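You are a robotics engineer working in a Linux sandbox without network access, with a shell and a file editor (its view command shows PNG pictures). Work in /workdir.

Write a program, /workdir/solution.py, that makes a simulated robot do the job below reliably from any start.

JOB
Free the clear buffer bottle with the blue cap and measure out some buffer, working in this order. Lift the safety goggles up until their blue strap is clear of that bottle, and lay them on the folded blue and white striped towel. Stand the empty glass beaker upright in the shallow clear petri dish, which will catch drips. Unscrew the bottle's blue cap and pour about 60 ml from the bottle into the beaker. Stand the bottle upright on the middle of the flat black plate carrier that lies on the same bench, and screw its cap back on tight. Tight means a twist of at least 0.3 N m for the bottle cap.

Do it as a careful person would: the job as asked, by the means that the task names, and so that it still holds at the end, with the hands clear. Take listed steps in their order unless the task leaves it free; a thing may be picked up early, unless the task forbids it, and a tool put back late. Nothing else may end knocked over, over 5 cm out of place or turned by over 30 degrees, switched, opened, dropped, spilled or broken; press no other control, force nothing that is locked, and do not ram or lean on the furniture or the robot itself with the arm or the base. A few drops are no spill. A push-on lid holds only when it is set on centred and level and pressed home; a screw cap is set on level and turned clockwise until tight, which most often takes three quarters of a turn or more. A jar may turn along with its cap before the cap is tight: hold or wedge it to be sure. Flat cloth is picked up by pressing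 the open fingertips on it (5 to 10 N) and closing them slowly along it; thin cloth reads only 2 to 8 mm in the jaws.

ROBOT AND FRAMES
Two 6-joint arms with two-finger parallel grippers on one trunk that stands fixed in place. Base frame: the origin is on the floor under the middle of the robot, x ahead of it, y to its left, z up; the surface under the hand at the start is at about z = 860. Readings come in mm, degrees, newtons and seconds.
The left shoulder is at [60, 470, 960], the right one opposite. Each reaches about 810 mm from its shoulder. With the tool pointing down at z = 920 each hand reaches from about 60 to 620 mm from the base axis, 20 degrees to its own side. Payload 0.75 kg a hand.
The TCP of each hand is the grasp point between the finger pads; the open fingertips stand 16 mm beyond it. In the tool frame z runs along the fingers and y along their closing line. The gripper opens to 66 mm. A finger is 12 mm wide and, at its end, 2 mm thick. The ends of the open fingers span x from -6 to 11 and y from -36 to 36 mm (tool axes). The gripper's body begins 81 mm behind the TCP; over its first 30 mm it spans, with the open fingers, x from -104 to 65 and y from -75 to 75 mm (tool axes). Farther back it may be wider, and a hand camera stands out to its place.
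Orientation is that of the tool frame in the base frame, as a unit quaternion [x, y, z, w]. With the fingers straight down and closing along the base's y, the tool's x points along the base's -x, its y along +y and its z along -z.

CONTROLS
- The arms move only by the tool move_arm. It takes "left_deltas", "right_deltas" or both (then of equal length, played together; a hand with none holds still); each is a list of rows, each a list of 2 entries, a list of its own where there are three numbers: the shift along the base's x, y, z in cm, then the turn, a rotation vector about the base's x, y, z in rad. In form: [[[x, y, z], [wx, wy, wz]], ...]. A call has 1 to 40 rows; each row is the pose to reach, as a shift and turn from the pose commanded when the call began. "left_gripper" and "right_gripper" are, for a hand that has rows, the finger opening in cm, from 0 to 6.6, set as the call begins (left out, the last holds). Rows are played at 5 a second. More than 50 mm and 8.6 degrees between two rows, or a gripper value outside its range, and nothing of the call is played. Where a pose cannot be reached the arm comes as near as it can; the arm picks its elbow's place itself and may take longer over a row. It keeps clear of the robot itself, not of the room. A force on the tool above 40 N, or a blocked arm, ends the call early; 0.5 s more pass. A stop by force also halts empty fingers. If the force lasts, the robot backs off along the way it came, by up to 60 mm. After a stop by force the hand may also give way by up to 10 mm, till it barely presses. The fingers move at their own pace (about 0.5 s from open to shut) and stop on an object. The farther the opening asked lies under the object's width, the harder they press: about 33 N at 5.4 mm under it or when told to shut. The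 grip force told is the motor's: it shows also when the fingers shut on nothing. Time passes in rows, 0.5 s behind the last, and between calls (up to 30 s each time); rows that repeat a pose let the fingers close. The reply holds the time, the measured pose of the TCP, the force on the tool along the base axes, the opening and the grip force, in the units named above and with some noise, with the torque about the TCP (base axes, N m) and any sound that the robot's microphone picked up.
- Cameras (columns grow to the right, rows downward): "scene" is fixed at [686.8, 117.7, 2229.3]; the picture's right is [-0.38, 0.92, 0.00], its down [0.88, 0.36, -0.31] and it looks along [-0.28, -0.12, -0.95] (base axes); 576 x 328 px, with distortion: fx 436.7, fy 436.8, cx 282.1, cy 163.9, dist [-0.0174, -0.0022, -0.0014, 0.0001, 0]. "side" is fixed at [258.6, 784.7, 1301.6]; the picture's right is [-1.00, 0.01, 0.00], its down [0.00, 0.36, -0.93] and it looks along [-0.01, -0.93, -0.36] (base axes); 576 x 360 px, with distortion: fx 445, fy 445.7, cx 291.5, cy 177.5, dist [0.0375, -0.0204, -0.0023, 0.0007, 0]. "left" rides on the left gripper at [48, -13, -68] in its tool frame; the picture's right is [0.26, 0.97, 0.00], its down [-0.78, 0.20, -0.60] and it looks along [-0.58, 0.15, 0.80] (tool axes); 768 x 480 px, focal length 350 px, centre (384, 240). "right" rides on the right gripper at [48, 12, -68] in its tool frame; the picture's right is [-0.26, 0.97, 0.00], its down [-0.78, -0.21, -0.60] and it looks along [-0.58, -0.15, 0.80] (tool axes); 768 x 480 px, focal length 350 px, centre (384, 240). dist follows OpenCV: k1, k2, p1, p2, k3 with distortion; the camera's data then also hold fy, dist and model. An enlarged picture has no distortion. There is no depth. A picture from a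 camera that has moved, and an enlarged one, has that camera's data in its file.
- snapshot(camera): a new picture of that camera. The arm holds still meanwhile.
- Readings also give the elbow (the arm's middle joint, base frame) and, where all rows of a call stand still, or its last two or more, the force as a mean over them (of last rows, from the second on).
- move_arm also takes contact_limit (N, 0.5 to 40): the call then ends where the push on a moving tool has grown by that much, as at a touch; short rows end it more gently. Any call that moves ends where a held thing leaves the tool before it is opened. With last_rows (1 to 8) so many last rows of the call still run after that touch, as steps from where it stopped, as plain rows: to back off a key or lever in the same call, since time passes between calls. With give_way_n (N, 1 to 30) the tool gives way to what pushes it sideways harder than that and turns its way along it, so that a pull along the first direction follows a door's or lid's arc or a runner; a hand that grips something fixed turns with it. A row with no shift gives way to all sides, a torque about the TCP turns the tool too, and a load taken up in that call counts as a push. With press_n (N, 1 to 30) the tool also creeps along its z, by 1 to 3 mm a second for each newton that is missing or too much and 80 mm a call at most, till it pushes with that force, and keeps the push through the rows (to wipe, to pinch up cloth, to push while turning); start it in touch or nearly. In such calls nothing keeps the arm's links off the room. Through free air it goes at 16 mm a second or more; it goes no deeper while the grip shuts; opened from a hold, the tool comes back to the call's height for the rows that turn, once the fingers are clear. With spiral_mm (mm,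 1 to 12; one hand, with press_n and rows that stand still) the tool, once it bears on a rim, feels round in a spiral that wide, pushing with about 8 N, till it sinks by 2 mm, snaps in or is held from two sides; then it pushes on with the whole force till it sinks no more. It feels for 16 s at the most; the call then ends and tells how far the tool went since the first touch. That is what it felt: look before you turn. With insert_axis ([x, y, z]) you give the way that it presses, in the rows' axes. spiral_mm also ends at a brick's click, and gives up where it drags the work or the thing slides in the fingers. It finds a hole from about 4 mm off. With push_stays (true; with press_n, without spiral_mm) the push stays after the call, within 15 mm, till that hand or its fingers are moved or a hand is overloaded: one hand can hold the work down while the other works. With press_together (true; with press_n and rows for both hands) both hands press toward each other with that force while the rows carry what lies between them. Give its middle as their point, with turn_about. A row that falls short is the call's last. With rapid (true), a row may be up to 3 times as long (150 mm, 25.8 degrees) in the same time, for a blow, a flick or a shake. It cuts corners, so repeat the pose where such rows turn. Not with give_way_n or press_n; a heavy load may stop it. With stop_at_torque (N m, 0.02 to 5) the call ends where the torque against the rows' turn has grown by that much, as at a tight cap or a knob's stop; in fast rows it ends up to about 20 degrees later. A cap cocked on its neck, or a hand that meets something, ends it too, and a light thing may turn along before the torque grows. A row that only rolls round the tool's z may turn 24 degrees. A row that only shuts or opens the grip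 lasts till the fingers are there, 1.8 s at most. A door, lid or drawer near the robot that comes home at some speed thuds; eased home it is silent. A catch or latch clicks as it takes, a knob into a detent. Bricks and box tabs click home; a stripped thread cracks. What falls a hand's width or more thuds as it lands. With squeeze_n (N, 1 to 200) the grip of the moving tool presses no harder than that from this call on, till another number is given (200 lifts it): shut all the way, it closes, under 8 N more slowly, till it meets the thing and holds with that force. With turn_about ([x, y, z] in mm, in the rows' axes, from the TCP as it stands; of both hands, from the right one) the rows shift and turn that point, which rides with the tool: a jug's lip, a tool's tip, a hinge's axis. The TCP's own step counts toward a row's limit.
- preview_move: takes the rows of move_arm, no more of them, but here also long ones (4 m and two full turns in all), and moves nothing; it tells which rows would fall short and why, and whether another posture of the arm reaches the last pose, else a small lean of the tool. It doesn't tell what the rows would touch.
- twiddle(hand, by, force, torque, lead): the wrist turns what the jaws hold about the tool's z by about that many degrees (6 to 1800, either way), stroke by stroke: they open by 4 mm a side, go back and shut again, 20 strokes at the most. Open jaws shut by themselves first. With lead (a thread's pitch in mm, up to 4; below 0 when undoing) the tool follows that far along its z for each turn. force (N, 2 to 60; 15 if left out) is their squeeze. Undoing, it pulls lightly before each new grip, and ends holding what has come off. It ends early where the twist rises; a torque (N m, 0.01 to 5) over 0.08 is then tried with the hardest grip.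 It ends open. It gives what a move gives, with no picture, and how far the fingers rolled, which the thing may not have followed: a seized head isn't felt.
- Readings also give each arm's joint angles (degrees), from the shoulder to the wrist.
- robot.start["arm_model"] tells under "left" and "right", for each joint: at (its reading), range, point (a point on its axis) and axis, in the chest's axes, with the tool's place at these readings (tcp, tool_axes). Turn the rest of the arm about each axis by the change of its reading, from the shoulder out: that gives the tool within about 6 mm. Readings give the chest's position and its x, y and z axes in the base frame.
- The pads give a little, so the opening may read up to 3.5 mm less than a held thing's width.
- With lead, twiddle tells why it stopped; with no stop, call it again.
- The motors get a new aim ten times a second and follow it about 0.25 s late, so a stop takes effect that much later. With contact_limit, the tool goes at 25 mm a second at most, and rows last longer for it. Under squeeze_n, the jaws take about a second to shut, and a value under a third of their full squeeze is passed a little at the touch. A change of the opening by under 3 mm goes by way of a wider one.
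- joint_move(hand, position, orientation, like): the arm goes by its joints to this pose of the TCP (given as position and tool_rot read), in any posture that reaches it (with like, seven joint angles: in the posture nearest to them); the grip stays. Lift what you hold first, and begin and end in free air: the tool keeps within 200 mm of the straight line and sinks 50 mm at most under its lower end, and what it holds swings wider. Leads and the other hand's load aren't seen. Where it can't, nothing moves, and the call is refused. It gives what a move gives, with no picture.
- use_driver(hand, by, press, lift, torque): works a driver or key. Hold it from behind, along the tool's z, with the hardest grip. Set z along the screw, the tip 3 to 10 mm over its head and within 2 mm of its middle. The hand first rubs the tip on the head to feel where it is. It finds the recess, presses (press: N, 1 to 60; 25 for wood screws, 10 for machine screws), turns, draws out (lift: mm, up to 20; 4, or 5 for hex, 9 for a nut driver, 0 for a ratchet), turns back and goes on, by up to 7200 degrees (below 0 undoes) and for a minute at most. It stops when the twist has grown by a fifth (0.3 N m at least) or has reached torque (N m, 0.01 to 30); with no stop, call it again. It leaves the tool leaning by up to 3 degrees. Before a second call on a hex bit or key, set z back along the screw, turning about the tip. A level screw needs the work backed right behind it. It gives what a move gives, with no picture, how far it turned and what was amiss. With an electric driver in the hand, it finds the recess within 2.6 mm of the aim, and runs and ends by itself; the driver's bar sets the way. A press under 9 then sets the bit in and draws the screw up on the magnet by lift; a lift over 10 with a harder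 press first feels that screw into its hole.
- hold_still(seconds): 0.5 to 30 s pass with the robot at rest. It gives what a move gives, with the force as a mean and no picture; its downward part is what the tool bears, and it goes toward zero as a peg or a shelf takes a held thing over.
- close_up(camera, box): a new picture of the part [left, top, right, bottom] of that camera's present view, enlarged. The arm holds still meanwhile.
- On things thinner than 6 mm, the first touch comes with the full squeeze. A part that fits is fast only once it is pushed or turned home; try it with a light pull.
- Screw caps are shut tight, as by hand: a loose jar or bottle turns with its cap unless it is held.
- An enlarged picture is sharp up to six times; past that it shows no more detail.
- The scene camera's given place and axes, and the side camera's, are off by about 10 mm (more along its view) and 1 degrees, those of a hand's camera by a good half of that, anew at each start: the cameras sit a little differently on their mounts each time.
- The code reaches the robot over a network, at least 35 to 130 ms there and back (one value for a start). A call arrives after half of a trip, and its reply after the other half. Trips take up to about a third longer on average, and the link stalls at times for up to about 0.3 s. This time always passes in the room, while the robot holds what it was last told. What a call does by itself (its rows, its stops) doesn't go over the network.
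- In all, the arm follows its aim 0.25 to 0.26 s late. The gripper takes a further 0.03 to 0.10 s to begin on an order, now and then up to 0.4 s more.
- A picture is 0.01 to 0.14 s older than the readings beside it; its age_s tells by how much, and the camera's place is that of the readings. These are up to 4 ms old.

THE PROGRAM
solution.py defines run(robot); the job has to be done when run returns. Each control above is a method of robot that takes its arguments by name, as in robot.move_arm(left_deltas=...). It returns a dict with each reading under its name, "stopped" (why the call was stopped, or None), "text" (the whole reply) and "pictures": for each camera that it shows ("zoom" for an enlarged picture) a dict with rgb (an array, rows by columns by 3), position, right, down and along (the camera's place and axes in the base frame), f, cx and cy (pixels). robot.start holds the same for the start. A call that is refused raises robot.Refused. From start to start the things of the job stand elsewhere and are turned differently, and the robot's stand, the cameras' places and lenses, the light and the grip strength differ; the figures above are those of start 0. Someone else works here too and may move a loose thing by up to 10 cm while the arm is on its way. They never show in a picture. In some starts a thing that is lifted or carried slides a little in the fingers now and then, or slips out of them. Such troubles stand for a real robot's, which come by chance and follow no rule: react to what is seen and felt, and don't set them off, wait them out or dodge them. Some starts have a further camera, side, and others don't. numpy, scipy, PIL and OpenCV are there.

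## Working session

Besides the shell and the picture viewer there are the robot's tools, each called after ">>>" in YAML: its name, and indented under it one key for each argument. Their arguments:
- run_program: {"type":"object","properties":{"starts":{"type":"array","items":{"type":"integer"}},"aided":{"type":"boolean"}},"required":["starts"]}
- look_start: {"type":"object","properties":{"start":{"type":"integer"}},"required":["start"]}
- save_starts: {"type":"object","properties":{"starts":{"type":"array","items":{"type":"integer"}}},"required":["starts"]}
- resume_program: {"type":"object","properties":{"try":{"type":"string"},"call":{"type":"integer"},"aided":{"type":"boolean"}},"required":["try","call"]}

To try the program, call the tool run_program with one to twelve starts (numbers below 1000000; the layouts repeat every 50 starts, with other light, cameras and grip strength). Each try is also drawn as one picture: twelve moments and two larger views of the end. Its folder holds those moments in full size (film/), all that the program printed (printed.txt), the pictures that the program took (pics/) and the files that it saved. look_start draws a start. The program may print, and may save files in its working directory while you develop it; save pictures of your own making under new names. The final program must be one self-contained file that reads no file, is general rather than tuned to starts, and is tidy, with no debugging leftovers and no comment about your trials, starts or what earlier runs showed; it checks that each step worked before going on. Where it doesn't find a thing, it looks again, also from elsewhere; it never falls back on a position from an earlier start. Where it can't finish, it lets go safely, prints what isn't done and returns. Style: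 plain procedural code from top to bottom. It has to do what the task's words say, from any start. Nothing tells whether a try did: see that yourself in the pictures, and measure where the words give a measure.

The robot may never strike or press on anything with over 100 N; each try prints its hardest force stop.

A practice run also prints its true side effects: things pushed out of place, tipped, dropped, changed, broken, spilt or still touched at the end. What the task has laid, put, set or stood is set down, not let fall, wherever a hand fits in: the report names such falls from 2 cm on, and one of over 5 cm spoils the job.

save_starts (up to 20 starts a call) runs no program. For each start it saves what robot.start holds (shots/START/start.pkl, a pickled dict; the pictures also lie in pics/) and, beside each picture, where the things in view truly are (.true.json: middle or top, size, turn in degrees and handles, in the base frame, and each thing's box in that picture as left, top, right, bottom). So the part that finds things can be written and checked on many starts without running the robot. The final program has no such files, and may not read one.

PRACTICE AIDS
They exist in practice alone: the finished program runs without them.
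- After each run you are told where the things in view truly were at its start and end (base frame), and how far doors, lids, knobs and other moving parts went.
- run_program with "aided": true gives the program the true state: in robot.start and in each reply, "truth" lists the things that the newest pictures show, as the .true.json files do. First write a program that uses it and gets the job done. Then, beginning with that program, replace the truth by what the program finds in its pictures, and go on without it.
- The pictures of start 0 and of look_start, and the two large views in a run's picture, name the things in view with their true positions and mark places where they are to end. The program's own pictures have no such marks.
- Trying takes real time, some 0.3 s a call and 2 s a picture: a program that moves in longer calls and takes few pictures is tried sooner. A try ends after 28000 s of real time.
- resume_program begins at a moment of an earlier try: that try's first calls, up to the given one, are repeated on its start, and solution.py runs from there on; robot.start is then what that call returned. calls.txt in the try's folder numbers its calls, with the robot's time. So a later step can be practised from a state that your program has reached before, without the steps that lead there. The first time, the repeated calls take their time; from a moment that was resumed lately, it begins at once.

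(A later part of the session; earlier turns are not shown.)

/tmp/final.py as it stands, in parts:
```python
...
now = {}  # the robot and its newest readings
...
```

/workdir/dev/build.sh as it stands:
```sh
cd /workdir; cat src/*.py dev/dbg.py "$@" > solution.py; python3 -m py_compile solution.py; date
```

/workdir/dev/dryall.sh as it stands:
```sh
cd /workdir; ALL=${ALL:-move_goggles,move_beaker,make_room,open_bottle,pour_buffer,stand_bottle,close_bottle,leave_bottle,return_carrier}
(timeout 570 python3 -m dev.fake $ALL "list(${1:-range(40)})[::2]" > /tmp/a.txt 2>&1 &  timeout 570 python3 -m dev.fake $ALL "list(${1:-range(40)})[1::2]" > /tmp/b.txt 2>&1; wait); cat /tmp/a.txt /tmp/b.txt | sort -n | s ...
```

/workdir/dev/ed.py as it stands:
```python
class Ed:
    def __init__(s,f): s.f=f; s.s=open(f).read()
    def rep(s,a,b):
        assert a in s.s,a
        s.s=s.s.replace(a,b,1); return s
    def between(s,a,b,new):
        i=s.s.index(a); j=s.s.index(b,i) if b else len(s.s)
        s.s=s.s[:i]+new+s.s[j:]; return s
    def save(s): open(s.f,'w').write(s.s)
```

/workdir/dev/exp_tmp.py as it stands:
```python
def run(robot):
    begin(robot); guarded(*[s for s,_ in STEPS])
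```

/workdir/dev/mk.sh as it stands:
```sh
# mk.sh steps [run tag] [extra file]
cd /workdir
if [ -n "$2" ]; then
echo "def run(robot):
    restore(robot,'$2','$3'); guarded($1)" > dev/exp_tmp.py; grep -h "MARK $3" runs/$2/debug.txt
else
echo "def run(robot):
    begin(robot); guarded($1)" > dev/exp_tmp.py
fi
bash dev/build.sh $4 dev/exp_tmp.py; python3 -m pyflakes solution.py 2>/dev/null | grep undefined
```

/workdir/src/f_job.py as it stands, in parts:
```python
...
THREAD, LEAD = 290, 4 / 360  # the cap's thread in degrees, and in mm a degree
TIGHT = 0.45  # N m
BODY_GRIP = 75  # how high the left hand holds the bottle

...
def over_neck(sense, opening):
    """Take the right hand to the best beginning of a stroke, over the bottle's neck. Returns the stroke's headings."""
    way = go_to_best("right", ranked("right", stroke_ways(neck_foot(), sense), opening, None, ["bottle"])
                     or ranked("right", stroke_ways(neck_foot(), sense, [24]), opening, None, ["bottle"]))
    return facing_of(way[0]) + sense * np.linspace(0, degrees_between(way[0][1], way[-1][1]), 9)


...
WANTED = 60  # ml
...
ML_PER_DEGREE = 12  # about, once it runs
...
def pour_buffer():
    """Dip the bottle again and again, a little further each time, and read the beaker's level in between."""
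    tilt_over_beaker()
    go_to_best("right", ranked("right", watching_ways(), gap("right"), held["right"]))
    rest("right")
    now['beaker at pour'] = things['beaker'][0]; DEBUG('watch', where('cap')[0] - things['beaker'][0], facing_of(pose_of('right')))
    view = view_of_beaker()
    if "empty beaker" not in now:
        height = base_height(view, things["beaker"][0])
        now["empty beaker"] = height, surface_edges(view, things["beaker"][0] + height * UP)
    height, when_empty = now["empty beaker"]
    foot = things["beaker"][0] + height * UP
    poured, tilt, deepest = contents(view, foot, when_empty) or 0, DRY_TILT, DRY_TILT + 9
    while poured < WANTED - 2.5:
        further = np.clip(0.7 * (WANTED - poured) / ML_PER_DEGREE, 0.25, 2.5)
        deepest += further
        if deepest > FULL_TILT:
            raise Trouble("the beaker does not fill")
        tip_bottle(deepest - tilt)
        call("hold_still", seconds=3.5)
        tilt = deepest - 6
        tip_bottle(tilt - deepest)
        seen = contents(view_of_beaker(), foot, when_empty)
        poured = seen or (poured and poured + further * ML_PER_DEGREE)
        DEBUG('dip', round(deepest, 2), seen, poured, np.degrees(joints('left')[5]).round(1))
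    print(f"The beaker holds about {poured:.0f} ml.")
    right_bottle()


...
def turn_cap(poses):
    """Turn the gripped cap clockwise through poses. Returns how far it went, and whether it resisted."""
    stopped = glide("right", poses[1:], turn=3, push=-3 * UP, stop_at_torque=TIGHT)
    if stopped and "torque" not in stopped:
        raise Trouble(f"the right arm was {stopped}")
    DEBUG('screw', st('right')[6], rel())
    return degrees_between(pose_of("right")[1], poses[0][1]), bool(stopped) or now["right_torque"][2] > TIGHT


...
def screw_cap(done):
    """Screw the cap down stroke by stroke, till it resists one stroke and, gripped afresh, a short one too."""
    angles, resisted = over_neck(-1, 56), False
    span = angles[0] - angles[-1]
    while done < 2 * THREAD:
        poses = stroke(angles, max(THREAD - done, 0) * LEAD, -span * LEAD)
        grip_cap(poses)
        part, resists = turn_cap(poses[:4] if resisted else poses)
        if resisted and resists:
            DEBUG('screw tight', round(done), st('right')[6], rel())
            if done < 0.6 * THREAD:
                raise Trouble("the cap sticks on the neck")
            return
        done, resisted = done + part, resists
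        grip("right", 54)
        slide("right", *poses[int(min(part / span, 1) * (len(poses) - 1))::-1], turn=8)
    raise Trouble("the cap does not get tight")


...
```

```bash
cd /workdir; for s in 54 64 52 58 65 66 68 71 73 74; do echo "$s: $(grep -a ' dip ' runs/046_start$s/debug.txt | awk '{printf "%s>%s ",$3,substr($4,1,4)}')"; done; grep -a -B8 -A14 "retry" runs/046_start71/debug.txt | cut -c1-190; for s in 54 64 52 58 65 66 68 71 73 74; do echo "$s: trials $(grep -a -c 'over neck' runs/046_start$s/debug.txt) $(grep -a 'screw tight' runs/046_start$s/debug.txt | cut -c1-120) $(grep -a -c -E 'NOTE|MISS' runs/046_start$s/debug.txt)"; done
```

```text
54: 71.5>None 74.0>None 76.5>None 79.0>None 81.5>23.8 83.61>46.8 84.37>53.4 84.76>61.6 
64: 71.5>None 74.0>None 76.5>None 79.0>None 81.5>23.0 83.66>46.8 84.42>54.2 84.76>62.5 
52: 71.5>None 74.0>None 76.5>None 79.0>None 81.5>22.2 83.7>45.2 84.57>55.9 84.82>58.3 
58: 71.5>None 74.0>None 76.5>None 79.0>None 81.5>29.6 83.27>50.1 83.85>55.9 84.1>59.2 
65: 71.5>None 74.0>None 76.5>None 79.0>None 81.5>26.3 83.46>46.8 84.23>57.5 
66: 71.5>None 74.0>None 76.5>None 79.0>None 81.5>24.6 83.56>49.3 84.18>55.1 84.47>62.5 
68: 71.5>None 74.0>None 76.5>None 79.0>None 81.5>19.7 83.85>46.0 84.66>60.8 
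71: 71.5>None 74.0>None 76.5>None 79.0>None 81.5>23.0 83.66>46.0 84.47>52.6 84.9>66.6 
73: 71.5>None 74.0>None 76.5>None 79.0>None 81.5>23.8 83.61>None 84.24>53.4 84.62>57.5 
74: 71.5>None 74.0>None 76.5>None 79.0>None 81.5>21.3 83.75>45.2 84.61>55.9 84.86>62.5 
[151] MARK move_goggles call 79
[158] locate beaker 0.71 [309.37 201.36 860.  ] 0.0 ['left', 'scene'] true ([313.0, 203.0, 907.0], -155.0, 0)
[166] take beaker 3.0 [-1.1 -0.1  1.3  0.1  0.1 -0.7] true-model [ 2.3  4.2 -0.5] tilt true 0 model 0.0
[170] locate dish 0.87 [464.63 230.4  860.  ] 0.0 ['left', 'scene'] true ([466.0, 233.0, 867.0], 36.0, 0)
[176] over [ 1.   2.3  7.2 -0.3 -0.3  0.4] true-model [-1.   5.7 -7.8] tilt true 0 model 0.4
[178] down [ 1.3  1.3  7.3 -0.2 -1.1 -0.1] true-model [-1.7  5.4 -7.5] tilt true 0 model 1.2
[186] over [ 1.   0.3  7.5 -0.4 -0.4  0.2] true-model [-0.3  6.  -7. ] tilt true 1 model 0.6
[187] down [ 0.7  0.5  7.2 -0.3 -0.9  0.2] true-model [-0.4  5.8 -7.5] tilt true 0 model 1.0
[201] retry move_beaker the beaker does not sink into the dish 
[208] locate goggles 0.77 [ 337.43 -214.71  876.  ] 344.0 ['scene'] true ([341.0, -212.0, 914.0], -105.0, 1)
[208] locate beaker 0.74 [379.11 203.78 860.  ] 0.0 ['scene'] true ([381.0, 206.0, 907.0], -155.0, 0)
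[208] locate towel 0.76 [ 337.04 -221.2   860.  ] -66.50143432617188 ['scene'] true None
[208] locate dish 0.92 [465.28 230.02 860.  ] 0.0 ['scene'] true None
[208] locate bottle 0.94 [423.21  -3.34 860.  ] 0.0 ['scene'] true ([425.0, 0.0, 934.0], -91.0, 0)
[208] locate carrier 0.87 [ 567.33 -268.1   860.  ] 192.0 ['scene'] true ([571.0, -264.0, 884.0], 102.0, None)
[217] locate beaker 0.79 [377.97 204.17 860.  ] 0.0 ['left', 'scene'] true ([381.0, 206.0, 907.0], -155.0, 0)
[225] take beaker 3.5 [ 0.5  1.   1.1 -0.1  0.3  0.3] true-model [3.4 3.  0.5] tilt true 0 model 0.0
[228] locate dish 0.8 [464.84 230.3  860.  ] 0.0 ['left', 'scene'] true ([466.0, 233.0, 867.0], 36.0, 0)
[235] over [-1.2 -0.4  4.7 -0.2 -0.1 -0.1] true-model [ 3.3  4.2 -0.2] tilt true 1 model 0.2
[236] down [-0.7  0.5 -0.2  0.1  0.4  0. ] true-model [ 3.1  4.1 -0.4] tilt true 0 model 0.4
[241] locate beaker 0.76 [466.33 231.15 864.  ] 0.0 ['left', 'scene'] true ([467.0, 235.0, 911.0], -147.0, 0)
[247] locate dish 0.82 [465.43 230.99 860.  ] 0.0 ['scene'] true None
[247] placed 0.9113671989619931 [('lab beaker', [467.0, 235.0, 911.0], -147.0, 0, [864.0, 959.0])]
54: trials 6 [694] screw tight 273 [-0.09, -0.39, -0.74] cap-b [ 0. -1. 70.] 1 tilt 1 1 b [501.0, -8.0, 958.0] -92 0
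64: trials 2 [622] screw tight 274 [-0.06, 0.2, 1.26] cap-b [-2. -1. 69.] 358 tilt 2 2 b [518.0, -106.0, 959.0] -103 0
52: trials 1 [611] screw tight 274 [0.2, -0.25, -0.33] cap-b [-1. -1. 70.] 351 tilt 1 1 b [554.0, -49.0, 959.0] -98 0
58: trials 1 [634] screw tight 286 [0.0, -0.05, -0.09] cap-b [-2. -2. 69.] 358 tilt 2 2 b [541.0, -96.0, 959.0] -100 0
65: trials 3 [644] screw tight 262 [0.41, -0.23, -0.33] cap-b [-1.  0. 70.] 8 tilt 1 1 b [521.0, -111.0, 958.0] -103 0
66: trials 1 [626] screw tight 252 [0.25, 0.29, 0.81] cap-b [ 0.  0. 70.] 21 tilt 0 0 b [500.0, -118.0, 958.0] -104 0
68: trials 1 [638] screw tight 251 [-0.02, 0.41, 0.85] cap-b [-1. -1. 70.] 9 tilt 1 1 b [519.0, -110.0, 958.0] -102 0
71: trials 2 [706] screw tight 272 [0.16, -0.25, -0.31] cap-b [-2. -1. 70.] 352 tilt 1 1 b [530.0, -105.0, 959.0] -102 0
73: trials 1 [637] screw tight 274 [0.22, -0.3, 0.14] cap-b [-1.  2. 69.] 336 tilt 2 2 b [541.0, -59.0, 959.0] -112 0
74: trials 1 [625] screw tight 251 [0.01, 0.29, 0.9] cap-b [ 0.  0. 70.] 33 tilt 1 1 b [488.0, -135.0, 958.0] -106 0
```

```bash
cd /workdir && cat dev/v14.py | head -30; grep -a -E " (dip|level|base) " runs/046_start71/debug.txt; timeout 200 python3 -m dev.v14 046_start71 046_start54 046_start65 046_start73; cat > /tmp/dips.py <<'E'
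import re,glob,numpy as np
rows=[]
for f in sorted(glob.glob('/workdir/runs/04[0-9]*/debug.txt')):
    d=[(float(m[1]),None if m[2]=='None' else float(m[2])) for m in re.finditer(r'dip ([\d.]+) (\S+) ',open(f,errors='ignore').read())]
    d=[x for x in d if x[1]]
    if len(d)>2: 
        print(f.split('/')[-2],' '.join('%.2f:%.0f'%x for x in d))
        for a,b in zip(d,d[1:]): rows.append((a[1],b[0]-a[0],b[1]-a[1]))
r=np.array(rows)
for lo,hi in((0,.26),(.26,.45),(.45,.7),(.7,1.2),(1.2,3)):
    s=r[(r[:,1]>lo)&(r[:,1]<=hi)]; print(lo,hi,len(s),s[:,1].mean().round(2),s[:,2].mean().round(1),s[:,2].std().round(1),s[:,2].min().round(1),s[:,2].max().round(1))
E
python3 /tmp/dips.py
```

```text
"last pour picture of some runs, upright, with the datum and the level that was read"
from dev.v9 import *
import dev.off as O
O.DEBUG=lambda *a:None
ims=[]
for run in sys.argv[1:]:
    L=load(run); v=[v for t,v in L if t=='pour'][-1]; h,em=now['empty beaker']; foot=now['beaker at pour']+h*UP
    ml=contents(v,foot,em); w=facing(v,foot+20*UP,48,560); im=bgr(w)
    for z,c in((0,(0,255,0)),(ml/ML_PER_MM,(0,0,255))):
        for a in range(0,360,15): draw(im,w,[foot+z*UP+BORE*level(a+k) for k in(0,3)],c)
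    cv2.putText(im,'%s %.1f ml'%(run,ml),(5,20),0,.6,(255,255,255),1); ims.append(im[0:470])
ims+=[0*ims[0]]*(-len(ims)%3)
cv2.imwrite('/tmp/m.png',np.vstack([np.hstack(ims[k:k+3]) for k in range(0,len(ims),3)]))
[469] base -0.75 0.74093163
[469] level 44.75 -0.16 -0.18
[479] level 9.0 -0.14 -0.19
[479] dip 71.5 None 0 64.2
[489] level 1.75 -0.02 -0.03
[489] dip 74.0 None 0 66.6
[499] level 9.25 -0.03 -0.04
[499] dip 76.5 None 0 68.5
[509] level 9.5 0.0 -0.04
[509] dip 79.0 None 0 71.4
[520] level 7.0 0.88 0.16
[520] dip 81.5 23.03 23.03 73.8
[530] level 14.0 0.61 0.23
[530] dip 83.66 46.06 46.06 75.9
[540] level 16.0 0.84 0.15
[540] dip 84.47 52.64 52.64 76.9
[550] level 20.25 0.69 0.19
[550] dip 84.9 66.6225 66.6225 77.0
041_start85 81.50:22 83.70:53 84.09:59
042_start110 81.50:25 83.51:49 84.18:52 84.66:65
042_start54 81.50:30 83.27:52 83.75:56 84.00:61
042_start62 81.50:28 83.37:49 83.99:58
042_start72 81.50:17 83.99:41 85.09:49 85.71:58
042_start78 81.50:25 83.51:49 84.18:58
042_start86 81.50:22 83.70:51 84.23:52 84.71:62
044_start101 81.50:32 83.13:52 83.61:59
044_start109 81.50:25 83.56:46 84.37:58
044_start126 81.50:25 83.56:46 84.37:56 84.62:57 84.87:64
044_start54 81.50:27 83.42:41 84.52:59
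044_start61 81.50:20 83.85:42 84.90:62
044_start62 79.00:11 81.50:32 83.13:48 83.85:54 84.18:58
044_start67 81.50:24 83.61:44 84.52:53 84.95:63
044_start80 81.50:21 83.80:51 84.33:56 84.58:55 84.86:65
044_start84 81.50:20 83.85:48 84.57:53 84.95:63
044_start89 81.50:20 83.85:49 84.47:57 84.72:59
045_start109 81.50:20 83.85:45 84.71:56 84.96:59
045_start50 81.50:25 83.56:48 84.28:63
045_start54 81.50:31 83.18:45 84.04:60
045_start56 81.50:28 83.37:49 84.04:53 84.42:58
045_start63 81.50:26 83.46:48 84.18:58
045_start64 81.50:23 83.66:48 84.37:56 84.62:56 84.87:58
045_start67 81.50:25 83.56:49 84.23:54 84.56:63
045_start69 81.50:16 84.00:36 85.39:49 86.01:62
045_start70 81.50:25 83.56:45 84.42:55 84.71:63
045_start77 81.50:21 83.75:42 84.81:54 85.14:63
046_start52 81.50:22 83.70:45 84.57:56 84.82:58
046_start54 81.50:24 83.61:47 84.37:53 84.76:62
046_start58 81.50:30 83.27:50 83.85:56 84.10:59
046_start64 81.50:23 83.66:47 84.42:54 84.76:63
046_start65 81.50:26 83.46:47 84.23:58
046_start66 81.50:25 83.56:49 84.18:55 84.47:63
046_start68 81.50:20 83.85:46 84.66:61
046_start71 81.50:23 83.66:46 84.47:53 84.90:67
046_start73 81.50:24 84.24:53 84.62:58
046_start74 81.50:21 83.75:45 84.61:56 84.86:63
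0 0.26 11 0.25 3.0 2.4 -0.8 7.4
0.26 0.45 14 0.36 8.0 2.6 4.1 14.0
0.45 0.7 16 0.58 7.0 3.1 0.8 13.2
0.7 1.2 22 0.85 10.7 3.7 5.8 19.7
1.2 3 39 2.1 22.7 4.2 13.2 31.3
```

View /tmp/m.png

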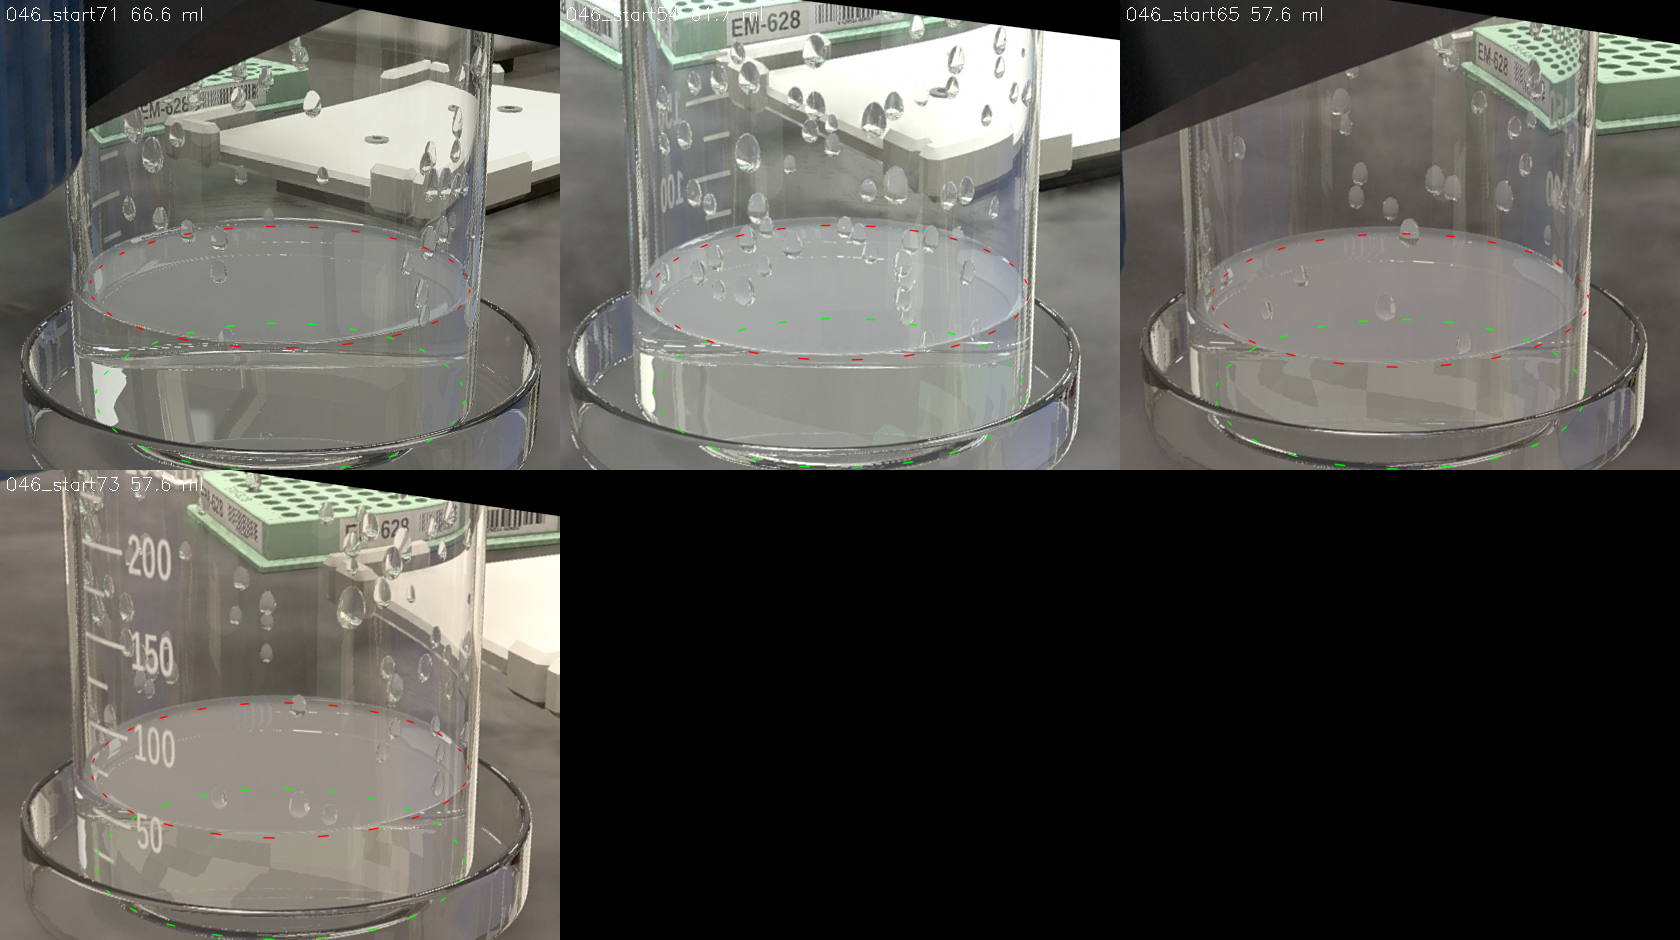

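```bash
cd /workdir && python3 - <<'E'
import sys; sys.path.insert(0,'dev')
from ed import Ed
e=Ed('src/f_job.py')
e.rep("while poured < WANTED - 2.5:","while poured < WANTED - 3:")
e.rep("np.clip(0.7 * (WANTED - poured) / ML_PER_DEGREE, 0.25, 2.5)","np.clip(0.7 * (WANTED - 2 - poured) / ML_PER_DEGREE, 0.15, 2.5)")
e.save()
E
cat > /tmp/tight.py <<'E'
import re,glob,numpy as np
for f in sorted(glob.glob('/workdir/runs/04[4-9]*/debug.txt')):
    t=open(f,errors='ignore').read()
    a=re.findall(r'in neck .*cap-b \[.*?\] (\d+) tilt',t); s=re.findall(r'\] screw \[(.*?)\] cap-b \[.*?\] (\d+) tilt.* (-?\d+)\n',t)
    u=re.findall(r'pull .*cap-b \[.*?\] (\d+) tilt',t)
    if a and s:
        ys=np.degrees(np.unwrap(np.radians([int(a[-1])]+[int(x[1]) for x in s])))
        print(f.split('/')[-2],'off at',u[-1],'on at',a[-1],'turned',(ys[0]-ys[-4:]).round().astype(int),'Tz',[float(x[0].split(',')[2]) for x in s[-3:]],'bottle',[x[2] for x in s[-3:]],'stops',t.count('torque grew'))
E
python3 /tmp/tight.py
```

```text
044_start101 off at 286 on at 264 turned [217 253 270 270] Tz [0.36, -0.05, 1.18] bottle ['-95', '-95', '-96'] stops 1
044_start109 off at 287 on at 238 turned [204 228 252 261] Tz [0.39, 0.61, -0.21] bottle ['-72', '-72', '-72'] stops 1
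044_start126 off at 299 on at 275 turned [215 251 270 269] Tz [0.45, -0.7, -0.67] bottle ['-86', '-86', '-87'] stops 2
044_start54 off at 287 on at 270 turned [215 251 270 270] Tz [0.4, -0.73, 0.98] bottle ['-98', '-98', '-99'] stops 1
044_start61 off at 285 on at 254 turned [215 251 267 270] Tz [0.35, -0.76, -0.19] bottle ['-98', '-98', '-99'] stops 2
044_start62 off at 289 on at 255 turned [215 250 270 271] Tz [0.41, -0.73, 0.02] bottle ['-79', '-79', '-79'] stops 2
044_start67 off at 286 on at 265 turned [178 214 250 263] Tz [0.29, 0.49, 0.78] bottle ['-101', '-101', '-101'] stops 0
044_start80 off at 288 on at 260 turned [214 249 263 270] Tz [0.3, -0.36, 1.09] bottle ['-102', '-102', '-103'] stops 1
044_start84 off at 288 on at 266 turned [215 251 263 269] Tz [0.3, -0.77, -0.84] bottle ['-97', '-98', '-99'] stops 2
044_start89 off at 287 on at 273 turned [191 239 263 270] Tz [0.19, -0.32, -0.69] bottle ['-102', '-102', '-103'] stops 2
045_start109 off at 285 on at 244 turned [180 217 253 265] Tz [0.35, 0.57, -0.34] bottle ['-80', '-80', '-80'] stops 1
045_start50 off at 288 on at 248 turned [214 250 270 271] Tz [0.45, 0.04, -0.51] bottle ['-123', '-124', '-131'] stops 2
045_start54 off at 288 on at 272 turned [215 251 270 270] Tz [0.39, -0.72, -0.25] bottle ['-93', '-93', '-95'] stops 2
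045_start56 off at 285 on at 268 turned [220 256 271 272] Tz [0.41, -0.74, 1.05] bottle ['-109', '-110', '-110'] stops 1
045_start63 off at 284 on at 273 turned [218 255 265 270] Tz [0.39, -0.45, -0.33] bottle ['-103', '-103', '-103'] stops 2
045_start64 off at 299 on at 271 turned [213 249 269 270] Tz [0.42, -0.76, -0.13] bottle ['-100', '-100', '-100'] stops 2
045_start67 off at 287 on at 255 turned [215 250 264 271] Tz [0.32, -0.61, -0.47] bottle ['-97', '-97', '-100'] stops 2
045_start69 off at 287 on at 280 turned [204 251 270 271] Tz [0.42, -0.82, -0.76] bottle ['-104', '-104', '-104'] stops 2
045_start70 off at 285 on at 275 turned [215 251 269 269] Tz [0.37, -0.79, -0.3] bottle ['-110', '-110', '-111'] stops 2
045_start77 off at 287 on at 301 turned [194 230 265 270] Tz [0.33, 0.85, -0.35] bottle ['-102', '-103', '-103'] stops 1
046_start52 off at 285 on at 261 turned [215 251 270 270] Tz [0.28, -0.78, -0.33] bottle ['-97', '-97', '-98'] stops 2
046_start54 off at 287 on at 271 turned [214 250 269 270] Tz [0.35, -0.75, -0.74] bottle ['-91', '-92', '-92'] stops 2
046_start58 off at 288 on at 268 turned [217 252 270 270] Tz [0.45, 1.1, -0.09] bottle ['-100', '-101', '-100'] stops 1
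046_start64 off at 298 on at 269 turned [177 225 270 271] Tz [0.12, -0.31, 1.26] bottle ['-99', '-100', '-103'] stops 1
046_start65 off at 286 on at 274 turned [188 226 258 266] Tz [0.28, 0.63, -0.33] bottle ['-103', '-103', '-103'] stops 1
046_start66 off at 287 on at 290 turned [156 204 252 269] Tz [0.23, 0.49, 0.81] bottle ['-104', '-104', '-104'] stops 0
046_start68 off at 286 on at 273 turned [181 216 251 264] Tz [0.31, 0.51, 0.85] bottle ['-102', '-102', '-102'] stops 0
046_start71 off at 285 on at 262 turned [181 228 268 270] Tz [0.16, -0.67, -0.31] bottle ['-101', '-102', '-102'] stops 2
046_start73 off at 287 on at 246 turned [214 250 269 270] Tz [0.25, -0.67, 0.14] bottle ['-100', '-103', '-112'] stops 2
046_start74 off at 289 on at 300 turned [156 204 251 267] Tz [0.29, 0.49, 0.9] bottle ['-105', '-105', '-106'] stops 0
```

```bash
cd /workdir && cat > /tmp/tight2.py <<'E'
import re,glob,numpy as np
for f in sorted(glob.glob('/workdir/runs/04[4-9]*/debug.txt')):
    t=open(f,errors='ignore').read()
    a=re.findall(r'in neck .*cap-b \[.*?\] (\d+) tilt',t); s=re.findall(r'(STOP[^\n]*\n\[\d+)?\] screw \[(.*?)\] cap-b \[.*?\] (\d+) tilt.* (-?\d+)\n',t)
    if a and s:
        ys=np.degrees(np.unwrap(np.radians([int(a[-1])]+[int(x[2]) for x in s])))
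        print(f.split('/')[-2][2:].replace('_start','.'),' '.join('%d:%s'%(round(ys[0]-y),'STOP' if x[0] else x[1].split(',')[2].strip()) for y,x in zip(ys[1:],s)))
E
python3 /tmp/tight2.py
```

```text
4.101 36:0.02 72:0.15 108:0.14 144:0.17 180:0.18 217:0.15 253:0.36 270:STOP 270:1.18
4.109 36:0.25 59:0.37 83:0.34 108:0.37 131:0.37 155:0.36 179:0.34 204:0.34 228:0.39 252:0.61 261:STOP
4.126 36:0.19 71:0.26 107:0.29 144:0.24 179:0.25 215:0.3 251:0.45 270:STOP 269:STOP
4.54 36:0.12 72:0.15 108:0.16 143:0.17 179:0.15 215:0.17 251:0.4 270:STOP 270:0.98
4.61 36:0.07 71:0.17 107:0.16 144:0.14 180:0.15 215:0.15 251:0.35 267:STOP 270:STOP
4.62 36:0.26 71:0.26 108:0.2 143:0.34 179:0.24 215:0.26 250:0.41 270:STOP 271:STOP
4.67 36:0.19 70:0.29 107:0.15 142:0.28 178:0.16 214:0.29 250:0.49 263:0.78
4.80 36:0.18 71:0.12 106:0.13 142:0.12 178:0.14 214:0.13 249:0.3 263:STOP 270:1.09
4.84 36:0.09 71:0.11 107:0.18 143:0.13 179:0.1 215:0.11 251:0.3 263:STOP 269:STOP
4.89 48:0.12 95:0.16 143:0.17 191:0.18 239:0.19 263:STOP 270:STOP
5.109 36:0.32 72:0.28 108:0.32 144:0.33 180:0.33 217:0.35 253:0.57 265:STOP
5.50 37:0.02 71:0.18 108:-0.03 143:0.2 178:0.2 214:0.16 250:0.45 270:STOP 271:-0.51
5.54 36:0.02 72:0.14 107:0.12 143:0.17 179:0.11 215:0.12 251:0.39 270:STOP 270:STOP
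5.56 37:0.04 72:0.17 108:0.16 147:0.15 184:0.13 220:0.15 256:0.41 271:STOP 272:1.05
5.63 36:0.14 71:0.13 109:0.1 143:0.16 182:0.14 218:0.16 255:0.39 265:STOP 270:STOP
5.64 35:0.19 70:0.25 106:0.22 142:0.31 178:0.27 213:0.27 249:0.42 269:STOP 270:STOP
5.67 36:0.15 71:0.22 106:0.21 142:0.2 178:0.24 215:0.19 250:0.32 264:STOP 271:STOP
5.69 60:0.06 108:0.23 156:0.23 204:0.21 251:0.42 270:STOP 271:STOP
5.70 36:0.04 71:0.18 107:0.17 143:0.17 178:0.15 215:0.14 251:0.37 269:STOP 269:STOP
5.77 47:0.33 83:0.37 118:0.28 154:0.33 194:0.33 230:0.33 265:0.85 270:STOP
6.52 36:0.04 71:0.05 107:0.06 143:0.08 179:0.1 215:0.06 251:0.28 270:STOP 270:STOP
6.54 36:0.09 72:0.16 108:0.17 144:0.16 179:0.16 214:0.15 250:0.35 269:STOP 270:STOP
6.58 36:0.09 71:0.22 108:0.19 145:0.21 181:0.17 217:0.18 252:0.45 270:1.1 270:STOP
6.64 35:0.26 83:0.12 131:0.13 177:0.05 225:0.12 270:STOP 271:1.26
6.65 48:0.18 83:0.26 119:0.23 153:0.3 188:0.19 226:0.28 258:0.63 266:STOP
6.66 59:0.15 108:0.25 156:0.26 204:0.23 252:0.49 269:0.81
6.68 36:0.46 73:0.28 109:0.25 145:0.28 181:0.31 216:0.31 251:0.51 264:0.85
6.71 36:0.21 84:0.18 132:0.13 181:0.0 228:0.16 268:STOP 270:STOP
6.73 35:0.11 71:0.06 107:0.05 143:-0.01 179:0.07 214:0.02 250:0.25 269:STOP 270:0.14
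6.74 60:0.15 108:0.29 156:0.26 204:0.29 251:0.49 267:0.9
```

```bash
cd /workdir && python3 - <<'E'
import sys; sys.path.insert(0,'dev')
from ed import Ed
e=Ed('src/f_job.py')
e.rep('''Returns how far it went, and whether it resisted."""''','''Returns how far it went, and the twist that it met at the end."""''')
e.rep('''bool(stopped) or now["right_torque"][2] > TIGHT''','''np.inf if stopped else now["right_torque"][2]''')
e.rep('''    angles, resisted = over_neck(-1, 56), False
    span = angles[0] - angles[-1]
''','''    angles, resisted, free_twists = over_neck(-1, 56), False, [WRIST_FRICTION]
    span = angles[0] - angles[-1]
''')
e.rep('''        part, resists = turn_cap(poses[:4] if resisted else poses)
        if resisted and resists:
''','''        part, twist = turn_cap(poses[:4] if resisted else poses)
        resists = twist > np.median(free_twists) + TIGHT
        if not resists:
            free_twists.append(twist)
        elif resisted:
''')
e.rep('''TIGHT = 0.45  # N m
''','''TIGHT, WRIST_FRICTION = 0.45, 0.2  # N m: the twist for a tight cap, and about what a freely turning one reads
''')
e.save()
E
sed -n '/^def turn_cap/,/^def close_bottle/p' src/f_job.py; timeout 300 bash dev/dryall.sh "[4,14]"; cat dev/fake.py | head -60
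```

```text
def turn_cap(poses):
    """Turn the gripped cap clockwise through poses. Returns how far it went, and the twist that it met at the end."""
    stopped = glide("right", poses[1:], turn=3, push=-3 * UP, stop_at_torque=TIGHT)
    if stopped and "torque" not in stopped:
        raise Trouble(f"the right arm was {stopped}")
    DEBUG('screw', st('right')[6], rel())
    return degrees_between(pose_of("right")[1], poses[0][1]), np.inf if stopped else now["right_torque"][2]


def leave_cap():
    grip("right", 56)
    slide("right", shifted(pose_of("right"), 35 * UP), step=8)


def screw_cap(done):
    """Screw the cap down stroke by stroke, till it resists one stroke and, gripped afresh, a short one too."""
    angles, resisted, free_twists = over_neck(-1, 56), False, [WRIST_FRICTION]
    span = angles[0] - angles[-1]
    while done < 2 * THREAD:
        poses = stroke(angles, max(THREAD - done, 0) * LEAD, -span * LEAD)
        grip_cap(poses)
        part, twist = turn_cap(poses[:4] if resisted else poses)
        resists = twist > np.median(free_twists) + TIGHT
        if not resists:
            free_twists.append(twist)
        elif resisted:
            DEBUG('screw tight', round(done), st('right')[6], rel())
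            if done < 0.6 * THREAD:
                raise Trouble("the cap sticks on the neck")
            return
        done, resisted = done + part, resists
        grip("right", 54)
        slide("right", *poses[int(min(part / span, 1) * (len(poses) - 1))::-1], turn=8)
    raise Trouble("the cap does not get tight")


def close_bottle():
4 9s 372s spot [-75  30] goal [-120  204]|bott .78|put_ .74|carr .59 e.9|over .44 e.7|tilt .83|pour .82 e.9|carr .59|over .47 e.7|over .37 e.7|carr .25 e.5|carr .70
14 11s 315s  goal [-12 120]|bott 1.00|carr 1.00|over .67 e.7|tilt .80|pour .93|carr .62 e.7|over .65 e.9|over .49 e.7|carr .55 e.7
"kinematic dry run of the planner on the true layouts"
from dev.chk0 import *
import dev.off as O, time, traceback
load('020_start0'); model.update(model_from(np.zeros(len(SPREAD))))
def setq(h,q,g=None):
    m=q-model[h,'offset']; now[h+'_joint angles']=np.insert(np.degrees(m*motor_signs(h)),2,0); p,R=as_told(h,m); now[h+'_position']=p; now[h+'_tool_rot']=Rotation.from_matrix(R).as_quat()
    if g is not None: now[h+'_finger_gap']=g
OUT=[]; ROWS=[0]; droop.update(left=0,right=0)
def f_play(h,path,push=None,**o): setq(h,path[-1]); ROWS[0]+=len(path)+3
def f_grip(h,o,**k): now[h+'_finger_gap']=o; return o
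def f_take(h,name,planned): now[h+"_finger_gap"]=np.mean(GAPS[name]); held[h]=name,compose(inverse(pose_of(h)),things[name])
def f_go(hand,entries):
    for m,way,path in entries[:8]:
        if go_to(hand,path[0]):
            n=sys._getframe(1).f_code.co_name
            if n!='park': OUT.append('%s:%s m%.2f e%.1f'%(n[:4] if n!='reach_for' else sys._getframe(1).f_locals['name'][:4],hand[0],m,ease(hand,path)))
            return way
    raise Trouble('no way (%d entries) in %s'%(len(entries),sys._getframe(1).f_code.co_name))
O.play=f_play; O.swing=lambda h,q:setq(h,q); O.search=lambda *a:0; O.sight=lambda sh,foot,c=0:foot; O.find_shape=lambda *a:(0,0,0); O.check_cap=lambda:0; O.close_up=lambda *a:{"pose":[0]}; O.command=lambda *a,**k:None; O.true_place=lambda n:0; O.grip=f_grip; O.take=f_take; O.go_to_best=f_go; O.look=lambda *a,**k:None; O.DEBUG=lambda *a:None; O.keep=lambda t,v:v; O.hold_error=lambda h:0; O.tr=lambda *a:0
def f_clutter():
    b=now['b0']; P=np.array([[x,y,0] for x in np.linspace(-43,43,22) for y in(-64,64)]+[[x,y,0] for y in np.linspace(-64,64,32) for x in(-43,43)])
    return np.vstack([P@rot_z(np.radians(-6)).T+b+[195,120,10],[[b[0]+295,y,870] for y in range(-500,300,8)]])
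O.clutter=f_clutter; O.call=lambda *a,**k:0; O.snapshot=lambda *a:0; O.st=lambda h:[0]*9; O.rel=lambda:0
def f_grip(h,o,**k): now[h+'_finger_gap']=o or 41; return o or 41
O.grip=f_grip
def f_screw(a): held.pop('right')
O.turn_cap=lambda p:(O.slide("right",*p[1:]) or 60,False); O.screw_cap=lambda d:O.over_neck(-1,56); O.tip_bottle=lambda d:0; O.collar_shift=lambda *a:0*UP; O.base_height=lambda *a:0; O.surface_edges=lambda *a:0; O.contents=lambda *a:60; O.print=lambda *a:0
_wp=working_places
def f_wp():
    r=_wp(); OUT.append('spot %s goal %s'%((r[0]-things['bottle'][0])[:2].astype(int),(r[1]-things['carrier'][0])[:2].astype(int))); return r
O.working_places=f_wp
import inspect
_src=open('/workdir/src/b_plan.py').read(); _src=_src[_src.index('def clearance'):_src.index('def ease')].replace('def clearance','def why').replace('return min(least + [ball_gap(balls, others)])','least+=[ball_gap(balls,others)]; names=["floor","base","wall"]+[n for n in set(things)-{load and load[0]} for _ in POSTS[n]]+["arm"]; k=np.argsort(least)[:3]; return [(names[i],round(float(least[i]))) for i in k]')
exec(_src,O.__dict__); why=O.why
def layout(s):
    T=true_things(s); things.clear(); held.clear(); OUT.clear(); ROWS[0]=0; now['last']={}; now.pop('carrier home',0); now.pop('cap loosened',0)
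    for n,k in TRUE.items():
        if n=='cap': continue
        t=T.get(k) or T[k+' top']; c=t.get('centre') or t['top']
        things[n]=at(c,BENCH),rot_z(np.radians(t['yaw']+90 if n in('goggles','carrier') else 0))
    for h in HANDS: setq(h,parked(h),66)
    now['back edge']=max(f[0] for f,_ in things.values())+100
    now['b0']=things['bottle'][0]
    return T
def dry(steps,starts):
    for s in starts:
        layout(s); t=time.time()
        try:
            for f in steps:
                f()
                if f.__name__=='move_beaker' and len(steps)>2: OUT.clear()
        except Trouble as e: OUT.append('TROUBLE %s'%e)
        print(s,'%.0fs'%(time.time()-t),'%ds'%(ROWS[0]/5),' | '.join(OUT),flush=True)
if __name__=='__main__':
    import os; exec(os.environ.get('SET',''),O.__dict__)
    dry([getattr(O,n) for n in sys.argv[1].split(',')],eval(sys.argv[2]))
```

```bash
cd /workdir && bash dev/mk.sh "*[s for s,_ in STEPS]"; rm -rf old/src_c9b; cp -r src old/src_c9b
```

```text
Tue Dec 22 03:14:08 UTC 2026
```

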